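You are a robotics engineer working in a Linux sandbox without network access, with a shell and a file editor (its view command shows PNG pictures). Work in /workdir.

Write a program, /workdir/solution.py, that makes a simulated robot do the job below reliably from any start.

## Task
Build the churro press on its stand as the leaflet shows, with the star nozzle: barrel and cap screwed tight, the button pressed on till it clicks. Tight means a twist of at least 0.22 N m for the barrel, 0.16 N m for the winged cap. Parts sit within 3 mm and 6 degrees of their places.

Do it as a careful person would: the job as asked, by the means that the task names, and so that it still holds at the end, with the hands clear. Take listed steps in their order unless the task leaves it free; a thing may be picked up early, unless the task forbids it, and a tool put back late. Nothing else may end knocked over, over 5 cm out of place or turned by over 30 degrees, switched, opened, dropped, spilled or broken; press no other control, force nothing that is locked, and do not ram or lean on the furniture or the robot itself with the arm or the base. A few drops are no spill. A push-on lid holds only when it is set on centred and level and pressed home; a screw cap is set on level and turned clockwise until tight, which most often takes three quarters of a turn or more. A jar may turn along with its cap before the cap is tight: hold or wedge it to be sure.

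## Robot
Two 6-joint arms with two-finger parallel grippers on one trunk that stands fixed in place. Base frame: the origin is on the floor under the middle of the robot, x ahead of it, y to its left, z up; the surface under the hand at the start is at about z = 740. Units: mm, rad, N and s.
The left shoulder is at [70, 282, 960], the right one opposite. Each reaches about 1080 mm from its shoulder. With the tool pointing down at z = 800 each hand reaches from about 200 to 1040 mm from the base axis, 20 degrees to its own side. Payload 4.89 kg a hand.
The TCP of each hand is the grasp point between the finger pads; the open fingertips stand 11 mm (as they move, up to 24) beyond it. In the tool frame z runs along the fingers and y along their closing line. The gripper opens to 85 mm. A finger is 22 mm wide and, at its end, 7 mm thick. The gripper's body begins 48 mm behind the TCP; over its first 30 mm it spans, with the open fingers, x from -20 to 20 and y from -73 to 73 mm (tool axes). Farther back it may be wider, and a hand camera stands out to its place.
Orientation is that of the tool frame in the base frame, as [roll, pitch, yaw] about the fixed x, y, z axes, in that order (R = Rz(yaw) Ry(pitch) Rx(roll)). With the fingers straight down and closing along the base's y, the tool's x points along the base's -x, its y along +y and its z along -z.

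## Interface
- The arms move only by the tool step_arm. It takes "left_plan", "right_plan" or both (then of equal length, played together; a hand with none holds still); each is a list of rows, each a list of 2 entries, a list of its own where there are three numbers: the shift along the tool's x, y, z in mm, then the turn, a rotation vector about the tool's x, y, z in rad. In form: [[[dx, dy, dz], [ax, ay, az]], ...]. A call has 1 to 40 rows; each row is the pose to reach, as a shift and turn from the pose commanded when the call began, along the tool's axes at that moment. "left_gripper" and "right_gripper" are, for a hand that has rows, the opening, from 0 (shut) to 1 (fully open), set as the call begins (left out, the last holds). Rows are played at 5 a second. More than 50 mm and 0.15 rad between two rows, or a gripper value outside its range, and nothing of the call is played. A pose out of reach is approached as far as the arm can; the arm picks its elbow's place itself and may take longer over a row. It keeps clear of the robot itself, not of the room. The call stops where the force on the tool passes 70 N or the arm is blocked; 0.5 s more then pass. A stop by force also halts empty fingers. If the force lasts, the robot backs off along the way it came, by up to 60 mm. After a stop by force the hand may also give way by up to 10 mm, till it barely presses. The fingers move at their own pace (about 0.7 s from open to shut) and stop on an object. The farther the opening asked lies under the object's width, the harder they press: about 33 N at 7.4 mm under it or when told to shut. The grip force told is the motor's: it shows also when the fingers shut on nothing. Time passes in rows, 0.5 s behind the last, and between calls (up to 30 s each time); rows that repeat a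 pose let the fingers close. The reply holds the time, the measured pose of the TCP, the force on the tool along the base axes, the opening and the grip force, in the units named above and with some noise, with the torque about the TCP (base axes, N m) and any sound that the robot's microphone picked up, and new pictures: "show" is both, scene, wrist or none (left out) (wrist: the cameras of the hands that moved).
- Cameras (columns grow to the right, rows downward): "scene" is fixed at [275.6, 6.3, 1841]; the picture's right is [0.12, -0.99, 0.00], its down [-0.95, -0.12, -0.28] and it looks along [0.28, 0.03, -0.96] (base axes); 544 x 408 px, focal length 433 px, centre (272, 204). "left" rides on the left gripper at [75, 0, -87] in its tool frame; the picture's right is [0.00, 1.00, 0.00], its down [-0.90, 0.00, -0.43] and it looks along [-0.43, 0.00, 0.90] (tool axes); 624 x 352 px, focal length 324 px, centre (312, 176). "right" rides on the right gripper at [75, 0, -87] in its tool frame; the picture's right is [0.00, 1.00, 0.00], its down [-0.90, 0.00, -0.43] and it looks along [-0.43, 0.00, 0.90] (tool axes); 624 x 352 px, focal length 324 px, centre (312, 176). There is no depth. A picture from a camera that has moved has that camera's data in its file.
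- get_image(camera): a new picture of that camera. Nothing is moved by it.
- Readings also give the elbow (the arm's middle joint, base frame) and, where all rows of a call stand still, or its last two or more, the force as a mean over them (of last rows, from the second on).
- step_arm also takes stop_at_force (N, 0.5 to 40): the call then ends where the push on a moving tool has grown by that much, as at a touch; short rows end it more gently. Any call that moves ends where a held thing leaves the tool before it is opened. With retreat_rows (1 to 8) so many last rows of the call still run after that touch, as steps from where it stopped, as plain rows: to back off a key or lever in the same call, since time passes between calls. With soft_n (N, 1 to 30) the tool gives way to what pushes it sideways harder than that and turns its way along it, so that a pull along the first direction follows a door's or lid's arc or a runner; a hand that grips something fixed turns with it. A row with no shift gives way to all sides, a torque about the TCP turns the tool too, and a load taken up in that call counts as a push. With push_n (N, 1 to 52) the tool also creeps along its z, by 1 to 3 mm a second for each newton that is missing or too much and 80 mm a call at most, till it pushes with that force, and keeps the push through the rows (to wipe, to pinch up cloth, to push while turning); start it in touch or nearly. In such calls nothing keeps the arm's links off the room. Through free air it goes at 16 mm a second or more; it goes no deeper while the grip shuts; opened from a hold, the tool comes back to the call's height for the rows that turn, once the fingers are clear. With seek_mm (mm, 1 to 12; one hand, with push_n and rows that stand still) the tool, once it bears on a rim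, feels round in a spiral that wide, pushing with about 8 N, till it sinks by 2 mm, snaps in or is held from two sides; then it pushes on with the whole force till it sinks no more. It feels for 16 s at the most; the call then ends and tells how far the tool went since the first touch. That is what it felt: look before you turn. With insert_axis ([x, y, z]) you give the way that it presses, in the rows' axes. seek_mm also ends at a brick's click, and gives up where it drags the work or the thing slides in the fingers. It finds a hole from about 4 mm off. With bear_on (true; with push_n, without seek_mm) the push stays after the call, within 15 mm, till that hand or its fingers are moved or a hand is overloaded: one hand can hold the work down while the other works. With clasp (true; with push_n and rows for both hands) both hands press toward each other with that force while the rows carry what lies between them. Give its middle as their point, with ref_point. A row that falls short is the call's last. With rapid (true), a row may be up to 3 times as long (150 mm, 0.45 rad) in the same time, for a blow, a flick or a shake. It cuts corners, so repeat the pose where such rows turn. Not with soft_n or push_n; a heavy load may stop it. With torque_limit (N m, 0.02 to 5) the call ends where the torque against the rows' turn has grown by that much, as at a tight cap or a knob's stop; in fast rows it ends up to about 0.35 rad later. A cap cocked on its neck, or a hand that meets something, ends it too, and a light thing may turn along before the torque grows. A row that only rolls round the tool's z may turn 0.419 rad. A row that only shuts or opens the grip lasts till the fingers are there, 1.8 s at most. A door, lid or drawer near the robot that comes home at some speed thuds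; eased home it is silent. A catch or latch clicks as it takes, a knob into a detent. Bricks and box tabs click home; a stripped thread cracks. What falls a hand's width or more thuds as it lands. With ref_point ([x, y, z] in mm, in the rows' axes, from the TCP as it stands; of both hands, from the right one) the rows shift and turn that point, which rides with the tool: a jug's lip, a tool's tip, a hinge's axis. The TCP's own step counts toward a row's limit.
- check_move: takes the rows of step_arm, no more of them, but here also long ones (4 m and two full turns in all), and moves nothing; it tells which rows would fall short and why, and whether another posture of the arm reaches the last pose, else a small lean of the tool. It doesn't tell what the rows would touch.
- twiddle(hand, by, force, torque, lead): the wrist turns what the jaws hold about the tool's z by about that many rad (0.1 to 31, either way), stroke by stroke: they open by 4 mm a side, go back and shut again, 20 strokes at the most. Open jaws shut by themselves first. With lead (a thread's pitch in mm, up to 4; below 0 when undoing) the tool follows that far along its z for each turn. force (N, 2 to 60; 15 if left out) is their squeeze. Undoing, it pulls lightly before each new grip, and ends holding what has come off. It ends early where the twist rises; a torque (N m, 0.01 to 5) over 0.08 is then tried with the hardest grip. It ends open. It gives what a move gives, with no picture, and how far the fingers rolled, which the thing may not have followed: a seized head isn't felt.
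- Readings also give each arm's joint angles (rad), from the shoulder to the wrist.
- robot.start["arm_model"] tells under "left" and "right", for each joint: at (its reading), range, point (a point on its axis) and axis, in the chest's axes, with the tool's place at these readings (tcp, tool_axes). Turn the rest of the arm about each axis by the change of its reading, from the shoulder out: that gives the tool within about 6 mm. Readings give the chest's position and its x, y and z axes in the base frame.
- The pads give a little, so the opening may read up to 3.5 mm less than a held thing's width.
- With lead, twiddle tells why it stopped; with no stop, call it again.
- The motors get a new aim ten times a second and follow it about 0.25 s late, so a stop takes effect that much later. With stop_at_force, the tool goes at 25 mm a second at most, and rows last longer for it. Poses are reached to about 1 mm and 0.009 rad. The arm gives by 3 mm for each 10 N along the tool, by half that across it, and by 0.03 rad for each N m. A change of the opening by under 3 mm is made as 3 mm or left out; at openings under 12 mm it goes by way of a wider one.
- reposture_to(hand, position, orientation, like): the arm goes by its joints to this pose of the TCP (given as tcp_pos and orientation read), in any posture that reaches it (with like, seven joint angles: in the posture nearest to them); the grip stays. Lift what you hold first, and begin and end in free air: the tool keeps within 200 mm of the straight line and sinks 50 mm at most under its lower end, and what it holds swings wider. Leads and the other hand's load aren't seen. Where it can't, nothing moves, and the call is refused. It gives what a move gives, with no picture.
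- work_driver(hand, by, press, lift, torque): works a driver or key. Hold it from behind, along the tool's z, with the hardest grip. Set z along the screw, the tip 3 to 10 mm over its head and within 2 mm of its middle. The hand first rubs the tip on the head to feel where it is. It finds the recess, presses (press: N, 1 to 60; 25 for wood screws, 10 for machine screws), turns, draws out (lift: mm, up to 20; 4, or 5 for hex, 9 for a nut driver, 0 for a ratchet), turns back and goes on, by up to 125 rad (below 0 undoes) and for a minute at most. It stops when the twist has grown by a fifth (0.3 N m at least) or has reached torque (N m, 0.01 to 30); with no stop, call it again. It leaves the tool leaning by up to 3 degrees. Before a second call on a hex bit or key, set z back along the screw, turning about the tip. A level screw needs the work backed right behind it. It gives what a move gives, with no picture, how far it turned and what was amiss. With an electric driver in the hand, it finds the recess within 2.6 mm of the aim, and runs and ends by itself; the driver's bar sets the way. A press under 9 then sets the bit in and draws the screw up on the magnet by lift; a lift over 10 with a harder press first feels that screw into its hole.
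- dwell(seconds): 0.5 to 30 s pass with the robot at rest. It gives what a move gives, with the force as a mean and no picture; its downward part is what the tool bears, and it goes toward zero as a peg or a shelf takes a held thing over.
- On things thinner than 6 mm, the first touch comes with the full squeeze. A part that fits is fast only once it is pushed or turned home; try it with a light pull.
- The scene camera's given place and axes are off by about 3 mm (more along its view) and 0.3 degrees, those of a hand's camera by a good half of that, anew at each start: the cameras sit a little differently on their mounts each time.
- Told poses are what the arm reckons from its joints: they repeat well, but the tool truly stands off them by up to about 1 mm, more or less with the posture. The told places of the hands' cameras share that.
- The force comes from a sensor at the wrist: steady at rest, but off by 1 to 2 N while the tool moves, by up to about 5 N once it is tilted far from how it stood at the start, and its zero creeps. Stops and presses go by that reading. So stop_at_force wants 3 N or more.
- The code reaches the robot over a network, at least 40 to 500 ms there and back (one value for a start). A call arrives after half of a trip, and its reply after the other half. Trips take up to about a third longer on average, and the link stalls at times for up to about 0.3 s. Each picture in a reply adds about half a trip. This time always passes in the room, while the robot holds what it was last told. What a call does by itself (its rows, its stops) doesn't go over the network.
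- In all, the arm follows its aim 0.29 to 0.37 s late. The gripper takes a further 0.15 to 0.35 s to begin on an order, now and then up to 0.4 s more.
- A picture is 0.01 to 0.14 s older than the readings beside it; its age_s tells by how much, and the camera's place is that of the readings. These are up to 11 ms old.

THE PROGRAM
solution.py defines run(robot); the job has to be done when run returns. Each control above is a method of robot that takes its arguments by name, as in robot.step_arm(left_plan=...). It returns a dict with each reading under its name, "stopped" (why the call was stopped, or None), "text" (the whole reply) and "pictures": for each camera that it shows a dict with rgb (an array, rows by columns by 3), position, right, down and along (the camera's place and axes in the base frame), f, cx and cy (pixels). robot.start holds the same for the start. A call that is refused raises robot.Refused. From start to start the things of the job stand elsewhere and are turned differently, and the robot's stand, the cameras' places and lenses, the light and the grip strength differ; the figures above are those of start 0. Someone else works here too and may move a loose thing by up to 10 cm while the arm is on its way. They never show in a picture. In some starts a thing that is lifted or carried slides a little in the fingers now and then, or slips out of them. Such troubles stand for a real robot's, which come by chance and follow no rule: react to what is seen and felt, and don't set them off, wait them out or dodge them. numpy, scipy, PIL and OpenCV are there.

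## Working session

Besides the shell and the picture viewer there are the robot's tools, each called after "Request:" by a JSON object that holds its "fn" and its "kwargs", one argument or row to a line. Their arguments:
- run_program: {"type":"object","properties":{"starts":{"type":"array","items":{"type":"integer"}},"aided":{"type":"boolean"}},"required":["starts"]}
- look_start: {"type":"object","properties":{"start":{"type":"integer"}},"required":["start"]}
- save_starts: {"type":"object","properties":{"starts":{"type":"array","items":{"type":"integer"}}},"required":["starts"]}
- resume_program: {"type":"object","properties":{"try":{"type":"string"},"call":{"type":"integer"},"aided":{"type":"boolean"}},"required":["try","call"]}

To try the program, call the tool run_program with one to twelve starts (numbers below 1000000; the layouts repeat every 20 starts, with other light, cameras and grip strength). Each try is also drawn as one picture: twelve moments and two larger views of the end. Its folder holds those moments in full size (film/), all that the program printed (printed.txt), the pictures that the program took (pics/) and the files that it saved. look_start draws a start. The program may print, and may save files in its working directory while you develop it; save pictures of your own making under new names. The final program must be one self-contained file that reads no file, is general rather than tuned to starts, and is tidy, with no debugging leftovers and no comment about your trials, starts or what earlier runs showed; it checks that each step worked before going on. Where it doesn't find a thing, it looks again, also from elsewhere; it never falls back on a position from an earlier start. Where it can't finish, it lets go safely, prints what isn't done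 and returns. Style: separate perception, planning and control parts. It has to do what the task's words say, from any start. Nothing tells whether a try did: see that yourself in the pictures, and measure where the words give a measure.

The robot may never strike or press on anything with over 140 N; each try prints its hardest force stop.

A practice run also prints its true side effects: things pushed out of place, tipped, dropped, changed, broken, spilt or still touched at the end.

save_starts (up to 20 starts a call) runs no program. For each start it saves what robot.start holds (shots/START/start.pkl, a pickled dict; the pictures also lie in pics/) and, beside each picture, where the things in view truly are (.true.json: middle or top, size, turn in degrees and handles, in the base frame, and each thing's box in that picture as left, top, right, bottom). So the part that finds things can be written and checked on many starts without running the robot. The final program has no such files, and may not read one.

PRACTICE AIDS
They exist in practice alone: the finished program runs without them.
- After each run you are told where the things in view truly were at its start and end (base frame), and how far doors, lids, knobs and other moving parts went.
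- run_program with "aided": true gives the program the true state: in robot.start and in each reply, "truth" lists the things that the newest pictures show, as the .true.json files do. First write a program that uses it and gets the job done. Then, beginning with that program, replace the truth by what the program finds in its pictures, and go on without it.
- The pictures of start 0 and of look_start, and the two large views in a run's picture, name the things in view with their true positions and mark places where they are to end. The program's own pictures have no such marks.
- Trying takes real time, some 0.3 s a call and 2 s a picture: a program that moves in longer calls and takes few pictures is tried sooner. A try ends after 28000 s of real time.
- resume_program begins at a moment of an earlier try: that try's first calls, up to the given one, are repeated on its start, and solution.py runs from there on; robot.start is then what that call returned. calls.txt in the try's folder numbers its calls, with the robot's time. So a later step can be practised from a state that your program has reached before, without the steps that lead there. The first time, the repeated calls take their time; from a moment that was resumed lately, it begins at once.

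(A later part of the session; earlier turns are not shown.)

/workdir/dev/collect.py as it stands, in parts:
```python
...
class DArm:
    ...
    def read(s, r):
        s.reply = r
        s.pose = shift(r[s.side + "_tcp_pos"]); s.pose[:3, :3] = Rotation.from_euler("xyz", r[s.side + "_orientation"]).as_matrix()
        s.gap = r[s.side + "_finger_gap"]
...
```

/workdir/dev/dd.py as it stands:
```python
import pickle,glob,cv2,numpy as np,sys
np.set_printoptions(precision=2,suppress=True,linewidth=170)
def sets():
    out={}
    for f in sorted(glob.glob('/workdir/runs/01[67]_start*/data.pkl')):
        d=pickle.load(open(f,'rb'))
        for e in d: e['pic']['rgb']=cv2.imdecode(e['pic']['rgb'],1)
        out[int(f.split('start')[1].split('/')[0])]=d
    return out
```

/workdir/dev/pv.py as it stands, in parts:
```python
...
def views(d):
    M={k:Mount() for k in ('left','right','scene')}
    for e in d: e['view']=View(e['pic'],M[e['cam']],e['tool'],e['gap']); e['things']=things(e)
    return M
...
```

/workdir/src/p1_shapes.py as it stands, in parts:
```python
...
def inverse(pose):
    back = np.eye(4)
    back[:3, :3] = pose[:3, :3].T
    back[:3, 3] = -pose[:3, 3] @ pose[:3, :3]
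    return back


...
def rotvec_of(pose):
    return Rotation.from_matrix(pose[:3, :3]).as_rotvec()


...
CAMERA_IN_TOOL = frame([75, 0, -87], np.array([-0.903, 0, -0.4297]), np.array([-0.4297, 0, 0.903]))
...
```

View /workdir/tmp/a.png

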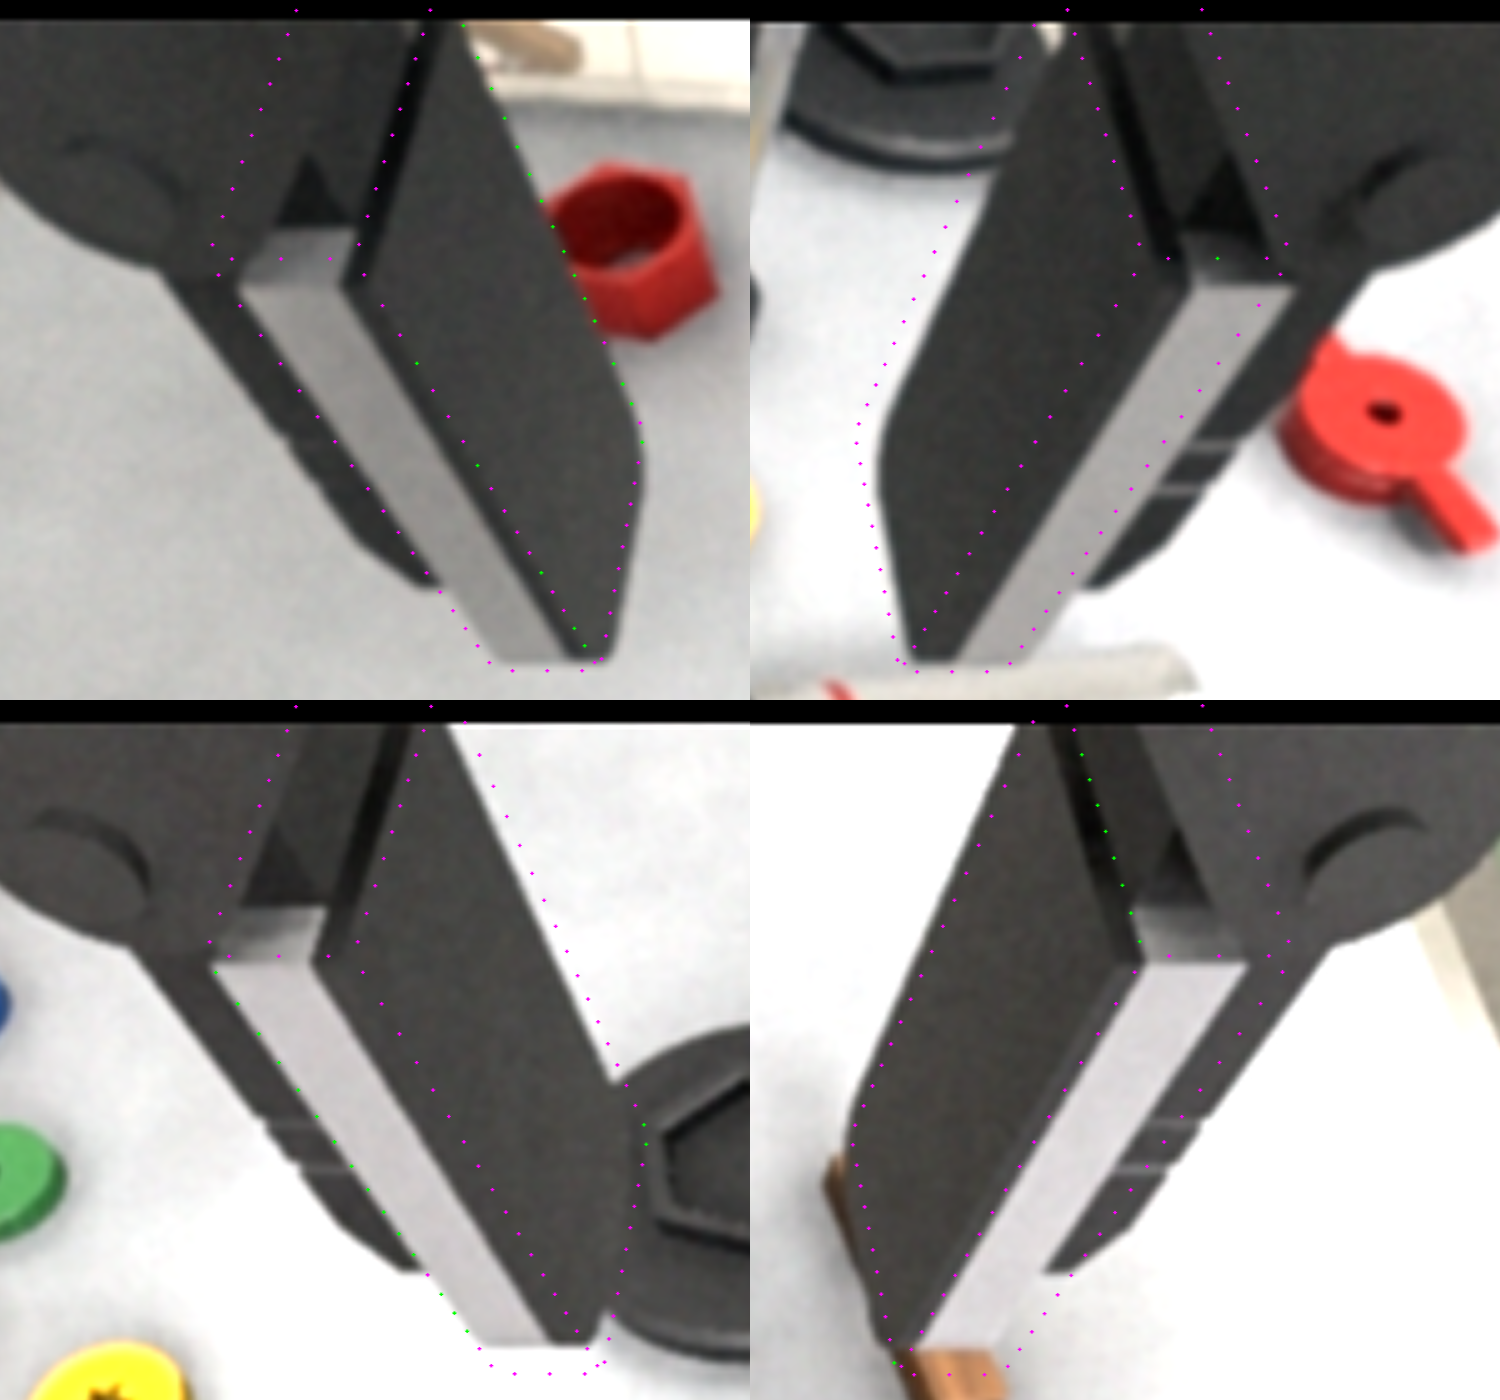

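```bash
cd /workdir && cat > tmp/t2.py <<'EOF'
exec(open('dev/pv.py').read())
S=sets()
for s in (31,37,32,1):
    d=S[s]; views(d)
    for cam in ('left','right'):
        R=[inverse(e['tool'])@e['view'].told for e in d if e['cam']==cam]
        p=np.array([r[:3,3] for r in R]); w=np.array([rotvec_of(r@inverse(CAMERA_IN_TOOL)) for r in R])*1000
        print(s,cam,np.median(p,0),'dev',(p-np.median(p,0))[:5].round(1).tolist(),np.median(w,0),w.std(0))
EOF
python3 tmp/t2.py
```

```text
31 left [ 75.48  -1.13 -87.35] dev [[0.6, 0.1, -0.0], [0.6, -0.3, 0.5], [-2.0, 0.4, -0.3], [-1.9, 0.6, -0.2], [0.4, 0.1, 0.0]] [-1.76  0.39  0.06] [1.72 1.78 0.95]
31 right [ 75.84   0.31 -86.7 ] dev [[-0.1, -0.1, 0.0], [0.4, -0.2, -0.1], [-1.2, 0.4, -0.1], [-0.0, -0.0, 0.1], [0.0, 0.3, 0.1]] [-3.18 -0.62 -0.17] [0.88 0.87 0.48]
37 left [ 76.61   0.   -87.35] dev [[0.2, 0.9, -0.2], [0.3, 0.5, 0.2], [-0.9, -1.5, -0.1], [-2.7, -1.6, -0.2], [0.6, -0.2, 0.0]] [-0.32 -1.95 -0.65] [1.23 1.13 0.71]
37 right [ 74.66   0.91 -86.5 ] dev [[0.0, 0.0, 0.1], [0.1, 0.4, -0.1], [-0.7, -0.9, -0.1], [1.4, -0.8, 0.0], [0.1, 0.1, 0.2]] [ 0.55 -1.93 -0.95] [1.13 1.21 0.81]
32 left [ 75.58   0.98 -87.15] dev [[0.0, 0.7, 0.0], [-0.2, 0.3, -0.1], [0.5, -1.5, -0.3], [0.2, -2.1, -0.0], [0.5, 0.0, 0.0]] [-0.86 -1.07  0.99] [0.85 1.11 0.69]
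32 right [ 74.48   0.06 -86.7 ] dev [[-0.3, 0.0, -0.2], [0.1, 0.2, 0.1], [0.5, -0.8, -0.2], [0.6, 0.7, -0.0], [-0.1, -0.2, -0.1]] [-0.96 -1.34  1.  ] [1.54 1.07 0.76]
1 left [ 75.78  -1.87 -87.33] dev [[0.5, -0.1, -0.0], [0.1, 0.0, -0.3], [-2.5, 0.7, 0.1], [-2.6, 2.4, 0.2], [-0.1, -0.0, 0.1]] [-0.92 -1.51 -0.26] [0.94 1.14 0.8 ]
1 right [ 75.68   0.41 -86.2 ] dev [[0.2, -0.2, -0.2], [0.7, -0.1, -0.1], [-1.0, 0.4, -0.1], [0.1, -1.4, -0.0], [-0.1, 0.5, -0.0]] [-0.83 -1.06 -0.7 ] [1.38 0.95 0.63]
```

```bash
cd /workdir && ls -la . src dev && wc -l src/*.py && cat src/p1_shapes.py
```

```text
.:
total 84
drwxr-xr-x  9 agent agent  4096 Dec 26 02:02 .
drwxr-xr-x 22 root  root   4096 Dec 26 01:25 ..
drwxr-xr-x  2 agent agent  4096 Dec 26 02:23 dev
-rw-r--r--  1 agent agent   388 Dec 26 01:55 dev.py
-rw-r--r--  1 agent agent   536 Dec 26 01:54 explore.py
-rwxr-xr-x  1 agent agent   209 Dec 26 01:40 last.sh
-rw-r--r--  1 agent agent  4582 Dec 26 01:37 lib0.py
-rw-r--r--  1 agent agent   703 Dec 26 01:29 mont.py
drwxr-xr-x  2 agent agent  4096 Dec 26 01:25 pics
drwxr-xr-x 30 agent agent  4096 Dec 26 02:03 runs
drwxr-xr-x 22 agent agent  4096 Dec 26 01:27 shots
-rw-r--r--  1 agent agent 19186 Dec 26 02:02 solution.py
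drwxr-xr-x  2 agent agent  4096 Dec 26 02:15 src
drwxr-xr-x  3 agent agent  4096 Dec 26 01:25 start0
drwxr-xr-x  2 agent agent  4096 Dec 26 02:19 tmp

dev:
total 28
drwxr-xr-x 2 agent agent 4096 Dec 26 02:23 .
drwxr-xr-x 9 agent agent 4096 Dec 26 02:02 ..
-rw-r--r-- 1 agent agent 3591 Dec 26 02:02 collect.py
-rw-r--r-- 1 agent agent  368 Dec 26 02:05 dd.py
-rw-r--r-- 1 agent agent 1475 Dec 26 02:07 dims.py
-rw-r--r-- 1 agent agent 2863 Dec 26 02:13 pv.py
-rw-r--r-- 1 agent agent 1636 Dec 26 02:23 tsearch.py

src:
total 48
drwxr-xr-x 2 agent agent  4096 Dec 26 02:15 .
drwxr-xr-x 9 agent agent  4096 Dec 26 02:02 ..
-rw-r--r-- 1 agent agent 14781 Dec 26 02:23 p1_shapes.py
-rw-r--r-- 1 agent agent 10261 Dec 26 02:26 p2a_view.py
-rw-r--r-- 1 agent agent  6523 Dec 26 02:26 p2b_find.py
-rw-r--r-- 1 agent agent  4044 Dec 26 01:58 p3a_kin.py
  321 src/p1_shapes.py
  204 src/p2a_view.py
  118 src/p2b_find.py
   74 src/p3a_kin.py
  717 total
"""Build the churro press on its stand, in the order of the leaflet.

Units are mm, rad, N and N m. A pose is a 4 x 4 matrix. The frame of a part has its origin in
the middle of the part's underside and its z pointing up, as the part sits in the finished press.

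The file has five sections: shapes, perception, planning, control and the job itself.
"""
from dataclasses import dataclass, field
from itertools import product

import cv2
import numpy as np
from scipy import ndimage
from scipy.spatial.transform import Rotation

# ======================================================================================
# Shapes: poses, solids, and the models of the parts and of the hand
# ======================================================================================

X, Y, Z = np.eye(3)
DEG = np.pi / 180
TABLE_GUESS = 740.0


def unit(v):
    return v / np.sqrt((v * v).sum(-1, keepdims=True) + 1e-18)


def wrap(angle, period=2 * np.pi):
    return (angle + period / 2) % period - period / 2


def turn(rotvec):
    """The pose that turns about the origin by a rotation vector."""
    pose = np.eye(4)
    pose[:3, :3] = cv2.Rodrigues(np.asarray(rotvec, float))[0]
    return pose


def shift(vector):
    pose = np.eye(4)
    pose[:3, 3] = vector
    return pose


def frame(origin, y_axis, z_axis):
    return np.vstack([np.column_stack([np.cross(y_axis, z_axis), y_axis, z_axis, origin]), [0, 0, 0, 1]])


def inverse(pose):
    back = np.eye(4)
    back[:3, :3] = pose[:3, :3].T
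    back[:3, 3] = -pose[:3, 3] @ pose[:3, :3]
    return back


def place(pose, points):
    return np.asarray(points, float) @ pose[:3, :3].T + pose[:3, 3]


def rotvec_of(pose):
    return Rotation.from_matrix(pose[:3, :3]).as_rotvec()


def yaw_of(pose):
    return np.arctan2(pose[1, 0], pose[0, 0])


def tilt_of(pose):
    return np.arccos(np.clip(pose[2, 2], -1, 1))


def upright(position, yaw=0.0):
    return shift(position) @ turn(Z * yaw)


def nudged(pose, step, pivot):
    """The pose shifted by step[:3] and turned by step[3:] about the pivot."""
    return shift(pivot + step[:3]) @ turn(step[3:]) @ shift(-pivot) @ pose


def line_samples(a, b, spacing):
    """Points along a line that keep off its ends, with the line's direction at each."""
    count = max(1, int(np.linalg.norm(b - a) / spacing))
    points = a + np.outer((np.arange(count) + 0.5) / count, b - a)
    return points, np.tile(unit(b - a), (count, 1))


def side_and_ends(side, z, low, high):
    """Signed distance from a drawn-out outline, given the distance from that outline."""
    ends = np.maximum(low - z, z - high)
    return np.where((side > 0) & (ends > 0), np.hypot(side, ends), np.maximum(side, ends))


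def nonzero(values):
    return np.where(np.abs(values) < 1e-9, 1e-9, values)


class Round:
    """A cylinder along z or, with another top radius, a cut cone."""

    def __init__(self, radius, low, high, colour=None, top_radius=None):
        self.radii = (radius, radius if top_radius is None else top_radius)
        self.slope = (self.radii[1] - radius) / (high - low)
        self.low, self.high, self.colour = low, high, colour
        self.corners = np.vstack([self.rim(end, 24)[0] for end in (0, 1)])

    def rim(self, end, count):
        a = np.arange(count) * 2 * np.pi / count
        r, z = self.radii[end], (self.low, self.high)[end]
        return (np.column_stack([r * np.cos(a), r * np.sin(a), np.full(count, z)]),
                np.column_stack([-np.sin(a), np.cos(a), np.zeros(count)]))

    def distance(self, p):
        side = np.hypot(p[..., 0], p[..., 1]) - np.interp(p[..., 2], (self.low, self.high), self.radii)
        return side_and_ends(side, p[..., 2], self.low, self.high)

    def side_crossings(self, p, way):
        """How far along each ray it meets the side, were that endless."""
        radius, growth = self.radii[0] + self.slope * (p[:, 2] - self.low), self.slope * way[:, 2]
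        a = nonzero(way[:, 0] ** 2 + way[:, 1] ** 2 - growth ** 2)
        b = (p[:, :2] * way[:, :2]).sum(1) - radius * growth
        root = np.sqrt(np.maximum(b ** 2 - a * (p[:, 0] ** 2 + p[:, 1] ** 2 - radius ** 2), 0))
        return np.column_stack([(-b - root) / a, (-b + root) / a])

    def edges(self, spacing):
        return [self.rim(end, max(16, int(2 * np.pi * self.radii[end] / spacing))) for end in (0, 1)]

    def outline(self, eye, spacing):
        """The two lines along which the side turns away from an eye."""
        reach, radius = np.hypot(eye[0], eye[1]), self.radii[0]
        if reach < radius + 1 or self.slope:
            return []
        angles = np.arctan2(eye[1], eye[0]) + np.array([-1, 1]) * np.arccos(radius / reach)
        feet = radius * np.column_stack([np.cos(angles), np.sin(angles), [0, 0]])
        return [line_samples(f + self.low * Z, f + self.high * Z, spacing) for f in feet]


class Prism:
    """A convex, anticlockwise polygon drawn out along z."""

    def __init__(self, outline, low, high, colour=None):
        self.base = np.column_stack([outline, np.zeros(len(outline))])
        self.low, self.high, self.colour = low, high, colour
        self.normals = unit(np.cross(np.roll(self.base, -1, 0) - self.base, Z))
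        self.offsets = (self.normals * self.base).sum(1)
        self.corners = np.vstack([self.base + low * Z, self.base + high * Z])

    def distance(self, p):
        return side_and_ends((p @ self.normals.T - self.offsets).max(-1), p[..., 2], self.low, self.high)

    def side_crossings(self, p, way):
        """How far along each ray it enters and leaves the sides, were they endless."""
        closing = nonzero(way @ self.normals.T)
        steps = (self.offsets - p @ self.normals.T) / closing
        return np.column_stack([np.where(closing < 0, steps, -1e6).max(1), np.where(closing > 0, steps, 1e6).min(1)])

    def edges(self, spacing):
        low, high = np.split(self.corners, 2)
        pairs = [*zip(low, np.roll(low, 1, 0)), *zip(high, np.roll(high, 1, 0)), *zip(low, high)]
        return [line_samples(a, b, spacing) for a, b in pairs]

    def outline(self, eye, spacing):
        return []


def polygon(sides, across_flats, low, high, colour=None, phase=0.0):
    """A regular prism, one flat of which faces along x."""
    a = phase + (np.arange(sides) + 0.5) * 2 * np.pi / sides
    radius = across_flats / 2 / np.cos(np.pi / sides)
    return Prism(radius * np.column_stack([np.cos(a), np.sin(a)]), low, high, colour)


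def block(length, width, low, high, colour=None, middle=(0, 0)):
    signs = np.array([[1, 1], [-1, 1], [-1, -1], [1, -1]])
    return Prism(signs * [length / 2, width / 2] + middle, low, high, colour)


class Part:
    """A rigid thing: solids less holes. It is looked for by the colour of its first solid.

    `period` is the turn about z after which it looks the same (0 for a round thing). `tips` are
    the turns, besides none, after which it can rest on a level surface.
    """

    def __init__(self, name, solids, holes=(), period=0.0, tips=(), spacing=3.0):
        self.name, self.solids, self.holes = name, solids, holes
        self.period, self.spacing = period, spacing
        self.corners = np.vstack([s.corners for s in solids])
        self.key_corners = np.vstack([s.corners for s in solids if s.colour == solids[0].colour])
        self.middle = (self.corners.min(0) + self.corners.max(0)) / 2
        self.radius = np.linalg.norm(self.corners - self.middle, axis=1).max()
        self.height = self.corners[:, 2].max()
        self.levels = np.unique([(s.low, s.high) for s in (*solids, *holes)])
        self.rests = [self.resting(turn(t)) for t in (np.zeros(3), *tips)]
        self.edge_points, self.edge_directions = self.on_surface(lambda s: s.edges(spacing))
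        self.skin, self.skin_colours = self.skin_samples()

    def resting(self, pose, level=0.0):
        """The pose, raised or lowered until the part's lowest point lies at the level."""
        return shift(Z * (level - place(pose, self.corners)[:, 2].min())) @ pose

    def distance(self, p):
        """Signed distance of points in the part's frame from its surface."""
        d = np.min([s.distance(p) for s in self.solids], 0)
        for hole in self.holes:
            d = np.maximum(d, -hole.distance(p))
        return d

    def on_surface(self, samples_of):
        """Samples of every solid and hole, without those that are buried or cut away."""
        points, directions = [np.empty((0, 3))], [np.empty((0, 3))]
        for shape in (*self.solids, *self.holes):
            rivals = self.holes if shape in self.holes else (*self.solids, *self.holes)
            for p, d in samples_of(shape):
                probe = np.column_stack([p[:, :2], np.clip(p[:, 2], shape.low + 0.05, shape.high - 0.05)])
                keep = np.ones(len(p), bool)
                for rival in rivals:
                    keep &= rival.distance(probe) > -0.01 if rival is not shape else True
                points.append(p[keep])
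                directions.append(d[keep])
        points, directions = np.vstack(points), np.vstack(directions)
        once = np.unique(points.round(2), axis=0, return_index=True)[1]
        return points[once], directions[once]

    def skin_samples(self, per_solid=120):
        """Points strewn over the outer surface, with the colour at each."""
        random = np.random.default_rng(0)
        points, colours = [], []
        for solid in self.solids:
            p = random.uniform(solid.corners.min(0) - 1, solid.corners.max(0) + 1, (60000, 3))
            depth = solid.distance(p)
            p = p[(depth > 0) & (depth < 0.3) & (self.distance(p) > 0)]
            for hole in self.holes:
                p = p[hole.distance(p) > 1]
            points.append(p[:per_solid])
            colours += [solid.colour] * len(points[-1])
        return np.vstack(points), np.array(colours)

    def edges_from(self, eye):
        """Points and directions of all edges and outlines, hidden or not, for an eye."""
        points, directions = self.on_surface(lambda s: s.outline(eye, self.spacing))
        return np.vstack([self.edge_points, points]), np.vstack([self.edge_directions, directions])

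    def hides(self, points, eye):
        """Whether the part lies between each point and the eye, all in the part's frame."""
        way, length = unit(eye - points), np.linalg.norm(eye - points, axis=1)[:, None]
        steps = [s.side_crossings(points, way) for s in (*self.solids, *self.holes)]
        steps.append((self.levels - points[:, 2:]) / nonzero(way[:, 2:]))
        steps = np.sort(np.clip(np.hstack(steps), 0, length), 1)
        halfway = (steps[:, 1:] + steps[:, :-1]) / 2
        depth = self.distance(points[:, None] + way[:, None] * halfway[..., None])
        return (depth < -0.05).any(1)


ON_SIDE, OVER = Y * np.pi / 2, Y * np.pi


def nozzle(name, colour, holes, period):
    return Part(name, [Round(23, 0, 10, colour)], holes, period, tips=[ON_SIDE], spacing=2.5)


STAND = Part("stand", [Round(70, 13, 16, "black", 66), Round(70, 0, 13, "black"), polygon(6, 70.3, 16, 26, "black")],
             [polygon(6, 57, 16, 24.5), polygon(6, 60, 24.5, 26)], period=60 * DEG, spacing=4.0)
RING = Part("nozzle ring", [polygon(6, 56, 0, 28, "red")], [Round(24, 4, 28), Round(15, 0, 4)],
            period=60 * DEG, tips=[OVER, ON_SIDE])
STAR = nozzle("star nozzle", "yellow", [polygon(3, 9.8, 0, 10, phase=a) for a in (0, np.pi)], 60 * DEG)
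SEAL = Part("seal", [Round(23, 0, 5, "white")], [Round(17.5, 0, 5)])
SEAL.rests.append(shift(Z * 12))  # on its wooden rest
BARREL = Part("barrel", [Round(23.5, 102, 108, "red"), Round(23.5, 0, 102, "steel"), Round(23.5, 108, 130, "steel")],
              [Round(21, 0, 130)], tips=[ON_SIDE, OVER], spacing=4.0)
PLUNGER = Part("plunger", [Round(19.8, 0, 15, "black"), Round(6, 15, 168, "steel"), Round(4, 168, 193, "steel")],
               tips=[Y * 95 * DEG])
CAP = Part("winged cap", [Round(27.5, 0, 17.7, "red"), block(115.3, 14.8, 10.3, 16.1, "red")],
           [Round(6.5, 12, 17.7), Round(24, 0, 12)], period=np.pi, tips=[OVER, X * np.pi / 2])
HANDLE = Part("wooden handle", [block(103.3, 23.6, 0, 15.8, "wood")], [Round(4.7, 0, 15.8)],
              period=np.pi, tips=[X * np.pi / 2])
BUTTON = Part("button", [Round(12, 0, 12.3, "black"), Round(12, 12.3, 16, "black", 8)], [Round(4.3, 0, 10)],
              tips=[OVER, ON_SIDE], spacing=1.5)
SEAL_REST = Part("seal rest", [block(68, 12, 0, 12, "wood")], period=np.pi)
ROUND_NOZZLE = nozzle("round nozzle", "green", [Round(6, 0, 10)], 0.0)
SQUARE_NOZZLE = nozzle("square nozzle", "blue", [polygon(4, 11, 0, 10)], 90 * DEG)

# The leaflet is a board that leans back; its origin is the dark disc of its view from above.
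LEAFLET = Part("leaflet", [Round(34, 0, 0.1, "black"), block(420, 300, -2, 0, "white", middle=(-126, 103))],
               period=2 * np.pi, spacing=8.0)
LEAFLET.rests = [LEAFLET.resting(turn(X * 60 * DEG), 2.0)]

PRESS = (STAND, RING, STAR, SEAL, BARREL, PLUNGER, CAP, HANDLE, BUTTON)
BYSTANDERS = (SEAL_REST, ROUND_NOZZLE, SQUARE_NOZZLE)
# Height of each part's underside over the table in the finished press.
SEAT = {STAND: 0, RING: 16, STAR: 20, SEAL: 30, BARREL: 35, PLUNGER: 35, CAP: 153, HANDLE: 203, BUTTON: 219}

FULL_GAP = 85.0
PALM = 48.0  # the gripper's body begins this far behind the TCP
CAMERA_IN_TOOL = frame([75, 0, -87], np.array([-0.903, 0, -0.4297]), np.array([-0.4297, 0, 0.903]))


def fingertip(gap):
    """How far the fingertips, which move on an arc, stand beyond the TCP."""
    return np.sqrt(57.15 ** 2 - (gap / 2 - 4.9) ** 2) - 32.5


def finger_pieces(gap):
    """Convex pieces of the fingers and their links, each as 8 corners in the tool frame."""
    tip, face = fingertip(gap), gap / 2
    sections = [  # half width along x, then the (y, z) corners
        (11, [(face, tip), (face + 7.5, tip), (face + 7.5, tip - 38), (face, tip - 38)]),
        (11, [(face + 7, tip - 6), (face + 14, tip - 6), (face + 14, tip - 42), (face + 7, tip - 42)]),
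        (15, [(face + 1, tip - 38), (face + 32, tip - 42), (face + 32, tip - 56), (face + 1, tip - 52)]),
        (20, [(face + 1, tip - 42), (face + 14, tip - 46), (24, -84), (4, -70)]),
        (9, [(face + 18, tip - 44), (face + 32, tip - 44), (68, tip - 100), (40, tip - 100)])]
    return [np.array([(x, side * y, z) for x in (-half, half) for y, z in corners])
            for side in (-1, 1) for half, corners in sections]


def body_pieces():
    """The gripper's body and the camera, in the same form as the finger pieces."""
    sections = [((-20, 20), [(-24, -PALM), (24, -PALM), (43, -100), (-43, -100)]),
                ((62, 99), [(-19, -80), (19, -80), (19, -116), (-19, -116)])]
    return [np.array([(x, y, z) for x in xs for y, z in corners]) for xs, corners in sections]
```

```bash
cd /workdir && cat src/p2a_view.py
```

```text
# ======================================================================================
# Perception: pictures, and the fit of a part's model to them
# ======================================================================================

MOUNT_SLACK = (2.5, 0.004)
PAINTS = {  # hue, how far it may be off (both in degrees), and the least saturation
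    "red": (-3, 16, 0.25), "wood": (26, 12, 0.25), "yellow": (48, 11, 0.4), "green": (125, 35, 0.2), "blue": (218, 22, 0.35)}


class Mount:
    """How a camera truly sits, as a correction of its told pose; its views all share it."""

    def __init__(self):
        self.correction = np.eye(4)


class View:
    """One picture, with its colours given relative to the grey table."""

    def __init__(self, picture, mount, tool=None, gap=None):
        self.mount, self.tool = mount, tool
        down, along = unit(np.array(picture["down"])), unit(np.array(picture["along"]))
        self.told = frame(picture["position"], unit(down - along * (down @ along)), along)
        self.f, self.centre = picture["f"], np.array([picture["cx"], picture["cy"]]) - 0.5
        rgb = cv2.GaussianBlur(np.asarray(picture["rgb"], np.float32), (0, 0), 0.7)
        self.clear = np.zeros(rgb.shape[:2], np.uint8)
        self.clear[2:-2, 2:-2] = 1
        if tool is not None:
            self.mask_gripper(gap)
        self.colour = rgb / self.table_colour(rgb)
        self.slopes = [cv2.Sobel(self.colour, -1, dx, 1 - dx, scale=1 / 8) for dx in (1, 0)]
        self.light = cv2.blur(self.colour.mean(2), (5, 5))
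        self.masks = self.colour_masks()

    def mask_gripper(self, gap):
        for piece in finger_pieces(gap) + body_pieces()[:1]:
            self.blot(self.clear, place(self.tool, piece), 4)

    def hull(self, corners):
        return cv2.convexHull(np.clip(self.project(corners), -3000, 3000).astype(np.float32))

    def blot(self, mask, corners, margin):
        """Clear the mask where a convex body is, and a margin of pixels round it."""
        hull = np.round(self.hull(corners)).astype(np.int32)
        cv2.fillConvexPoly(mask, hull, 0)
        cv2.polylines(mask, [hull], True, 0, 2 * margin)

    def table_colour(self, rgb):
        pixels = rgb[self.clear > 0][::7] + 1
        level = pixels.mean(1)
        bright = pixels[level > np.percentile(level, 40)]
        return np.median(bright / bright.mean(1, keepdims=True), 0) * np.percentile(level, 60)

    def colour_masks(self):
        hue, saturation, _ = cv2.split(cv2.cvtColor(self.colour + 0.01, cv2.COLOR_RGB2HSV))
        masks = {name: (np.abs(wrap(hue - middle, 360)) < span) & (saturation > least)
                 for name, (middle, span, least) in PAINTS.items()}
        grey = self.colour.mean(2)
        coarse = np.where(self.clear > 0, grey, 1.0)[::6, ::6]
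        around = cv2.medianBlur(np.clip(coarse * 80, 0, 255).astype(np.uint8), 13).astype(np.float32) / 80
        around = cv2.resize(around, grey.shape[::-1])
        masks["steel"] = saturation < 0.27
        masks["black"] = masks["steel"] & (grey < 0.56 * np.maximum(around, 0.9))
        masks["white"] = masks["steel"] & (grey > 1.17 * np.minimum(around, 1.0))
        masks["bright"] = masks["steel"] & (grey > 1.17 * around)
        masks["plain"] = (saturation < 0.16) & (grey > 0.55)
        return masks

    @property
    def pose(self):
        return self.told @ self.mount.correction

    @property
    def eye(self):
        return self.pose[:3, 3]

    def project(self, points):
        q = place(inverse(self.pose), points)
        return self.centre + self.f * q[..., :2] / np.maximum(q[..., 2:], 5)

    def on_level(self, pixel, z):
        """Where the ray through a pixel meets a level plane."""
        ray = self.pose[:3, :3] @ np.append((pixel - self.centre) / self.f, 1)
        return self.eye + ray * (z - self.eye[2]) / min(ray[2], -1e-3)

    def at(self, image, pixels):
        """An image's values at the nearest pixels, or at the nearest border."""
        column, row = np.clip(np.round(pixels), 0, np.array(self.clear.shape[::-1]) - 1).astype(int).T
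        return image[row, column]

    def shows(self, points, things):
        """Whether each point is in the picture and hidden by neither the gripper nor a thing."""
        shown, eye = self.at(self.clear, self.project(points)) > 0, self.eye
        rays = unit(points - eye)
        for part, pose in things:
            middle = place(pose, part.middle) - eye
            near = shown & (middle @ middle - (rays @ middle) ** 2 < part.radius ** 2)
            if near.any():
                back = inverse(pose)
                shown[near] = ~part.hides(place(back, points[near]), place(back, eye))
        return shown

    def edge_profiles(self, pixels, normals, span):
        """Offset and contrast of the edge, if any, at each whole step along each normal."""
        steps = np.arange(-span - 1, span + 2)
        grid = (pixels[:, None] + normals[:, None] * steps[:, None]).astype(np.float32)
        gx, gy = (cv2.remap(g, grid[..., 0], grid[..., 1], cv2.INTER_CUBIC) for g in self.slopes)
        nx, ny = normals.T[:, :, None, None].astype(np.float32)
        across, along = (np.sqrt((g * g).sum(2)) for g in (gx * nx + gy * ny, gx * ny - gy * nx))
        before, here, after = across[:, :-2], across[:, 1:-1], across[:, 2:]
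        peak = (here >= before) & (here > after)
        offsets = steps[1:-1] + peak * 0.5 * (after - before) / np.maximum(2 * here - before - after, 1e-6)
        light = cv2.remap(self.light, grid[:, 1:-1, 0], grid[:, 1:-1, 1], cv2.INTER_LINEAR)
        return offsets, peak * np.maximum(here - 1.5 * along[:, 1:-1] - 0.008, 0) / (light + 0.2)


class Trace:
    """The edges of a part that one view should show."""
    FAIR_CONTRAST = 0.04

    def __init__(self, part, pose, view, others):
        points, directions = part.edges_from(place(inverse(pose), view.eye))
        shown = view.shows(place(pose, points), [(part, pose), *others])
        self.view, self.points, self.directions = view, points[shown], directions[shown]

    def profiles(self, pose, span):
        """Each sample's place, the pixels that it moves by per mm, and the edges across it."""
        view, points = self.view, place(pose, self.points)
        pixels = view.project(points)
        tangents = view.project(points + 0.1 * self.directions @ pose[:3, :3].T) - pixels
        normals = unit(tangents) @ np.array([[0, 1], [-1, 0]])
        q = place(inverse(view.pose), points)
        slopes = np.column_stack([normals, -(normals * q[:, :2]).sum(1) / q[:, 2]]) * view.f / q[:, 2:]
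        return points, slopes @ view.pose[:3, :3].T, *view.edge_profiles(pixels, normals, span)

    def match(self, pose, reach):
        """As profiles, but with the offset and the weight of each sample's likeliest edge."""
        points, slopes, offsets, contrast = self.profiles(pose, int(reach + 1.9))
        best = np.arange(len(points)), np.argmax(np.sqrt(contrast) * np.exp(-(offsets / reach) ** 2), 1)
        offsets, contrast = offsets[best], contrast[best]
        return points, slopes, offsets, contrast / (contrast + self.FAIR_CONTRAST) / (1 + (offsets / (0.6 * reach)) ** 2) ** 2


def traces_of(part, pose, views, others):
    return [t for t in (Trace(part, pose, view, others) for view in views) if len(t.points) > 5]


def vote(part, pose, views, others, freedoms, span=14):
    """The pose, moved by that mix of the freedoms (rows of six) which lays most edges on edges.

    A freedom's length is the most that may be taken of it.
    """
    pivot, rows, votes = place(pose, part.middle), [], []
    for trace in traces_of(part, pose, views, others):
        points, slopes, _, contrast = trace.profiles(pose, span)
        rows.append(motion_rows(points, slopes, pivot) @ np.transpose(freedoms))
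        votes.append(ndimage.convolve1d(contrast / (contrast + Trace.FAIR_CONTRAST), [0.6, 1, 0.6], mode="constant"))
    if not rows:
        return pose
    skip = sum(map(len, rows)) // 250 + 1
    rows, votes = np.vstack(rows)[::skip], np.pad(np.vstack(votes)[::skip], ((0, 0), (1, 1)))
    pixels = np.maximum(np.percentile(np.abs(rows), 90, axis=0), 1e-3)
    grids = [np.linspace(-1, 1, 2 * int(min(p, span - 3) / 1.3) + 1) * min(1, (span - 3) / p) * (p > 1.3) for p in pixels]
    mixes = np.stack(np.meshgrid(*grids), -1).reshape(-1, len(grids))
    columns = np.clip(np.rint(mixes @ rows.T).astype(int) + span + 1, 0, 2 * span + 2)
    tally = votes[np.arange(len(rows)), columns].sum(1) * (1 - 0.03 * (mixes ** 2).sum(1))
    return nudged(pose, mixes[np.argmax(tally)] @ np.array(freedoms), pivot)


def motion_rows(points, slopes, pivot):
    return np.hstack([slopes, np.cross(points - pivot, slopes)])


def fit(part, pose, views, slack, others=(), reaches=(2.5, 2, 1.5, 1, 1, 1), axes=np.eye(3), mount=None):
    """The pose near the given one at which the part's edges best lie on those in the views.

    `slack` is how far the pose may be off, as three shifts and three turns along the `axes`.
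    With a mount, that camera's correction is fitted as well.
    """
    prior = np.zeros((12, 12))
    prior[:6, :6] = np.kron(np.eye(2), axes.T) / np.array(slack)[:, None]
    prior[6:, 6:] = np.diag(1 / np.repeat(MOUNT_SLACK, 3))
    moved = np.zeros(12)
    for count, reach in enumerate(reaches):
        if count % 2 == 0:
            traces = traces_of(part, pose, views, others)
        pivot = place(pose, part.middle)
        matrix, vector = prior.T @ prior, -prior.T @ prior @ moved
        for trace in traces:
            points, slopes, offsets, weight = trace.match(pose, reach)
            rows = np.zeros((len(points), 12))
            rows[:, :6] = motion_rows(points, slopes, pivot)
            if trace.view.mount is mount:
                rows[:, 6:] = -motion_rows(points, slopes, trace.view.eye) @ np.kron(np.eye(2), trace.view.pose[:3, :3])
            matrix += rows.T @ (rows * weight[:, None]) / reach
            vector += rows.T @ (offsets * weight) / reach
        step = np.linalg.solve(matrix, vector)
        moved += step
        pose = nudged(pose, step[:6], pivot)
        if mount:
            mount.correction = mount.correction @ shift(step[6:9]) @ turn(step[9:])
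    return pose
```

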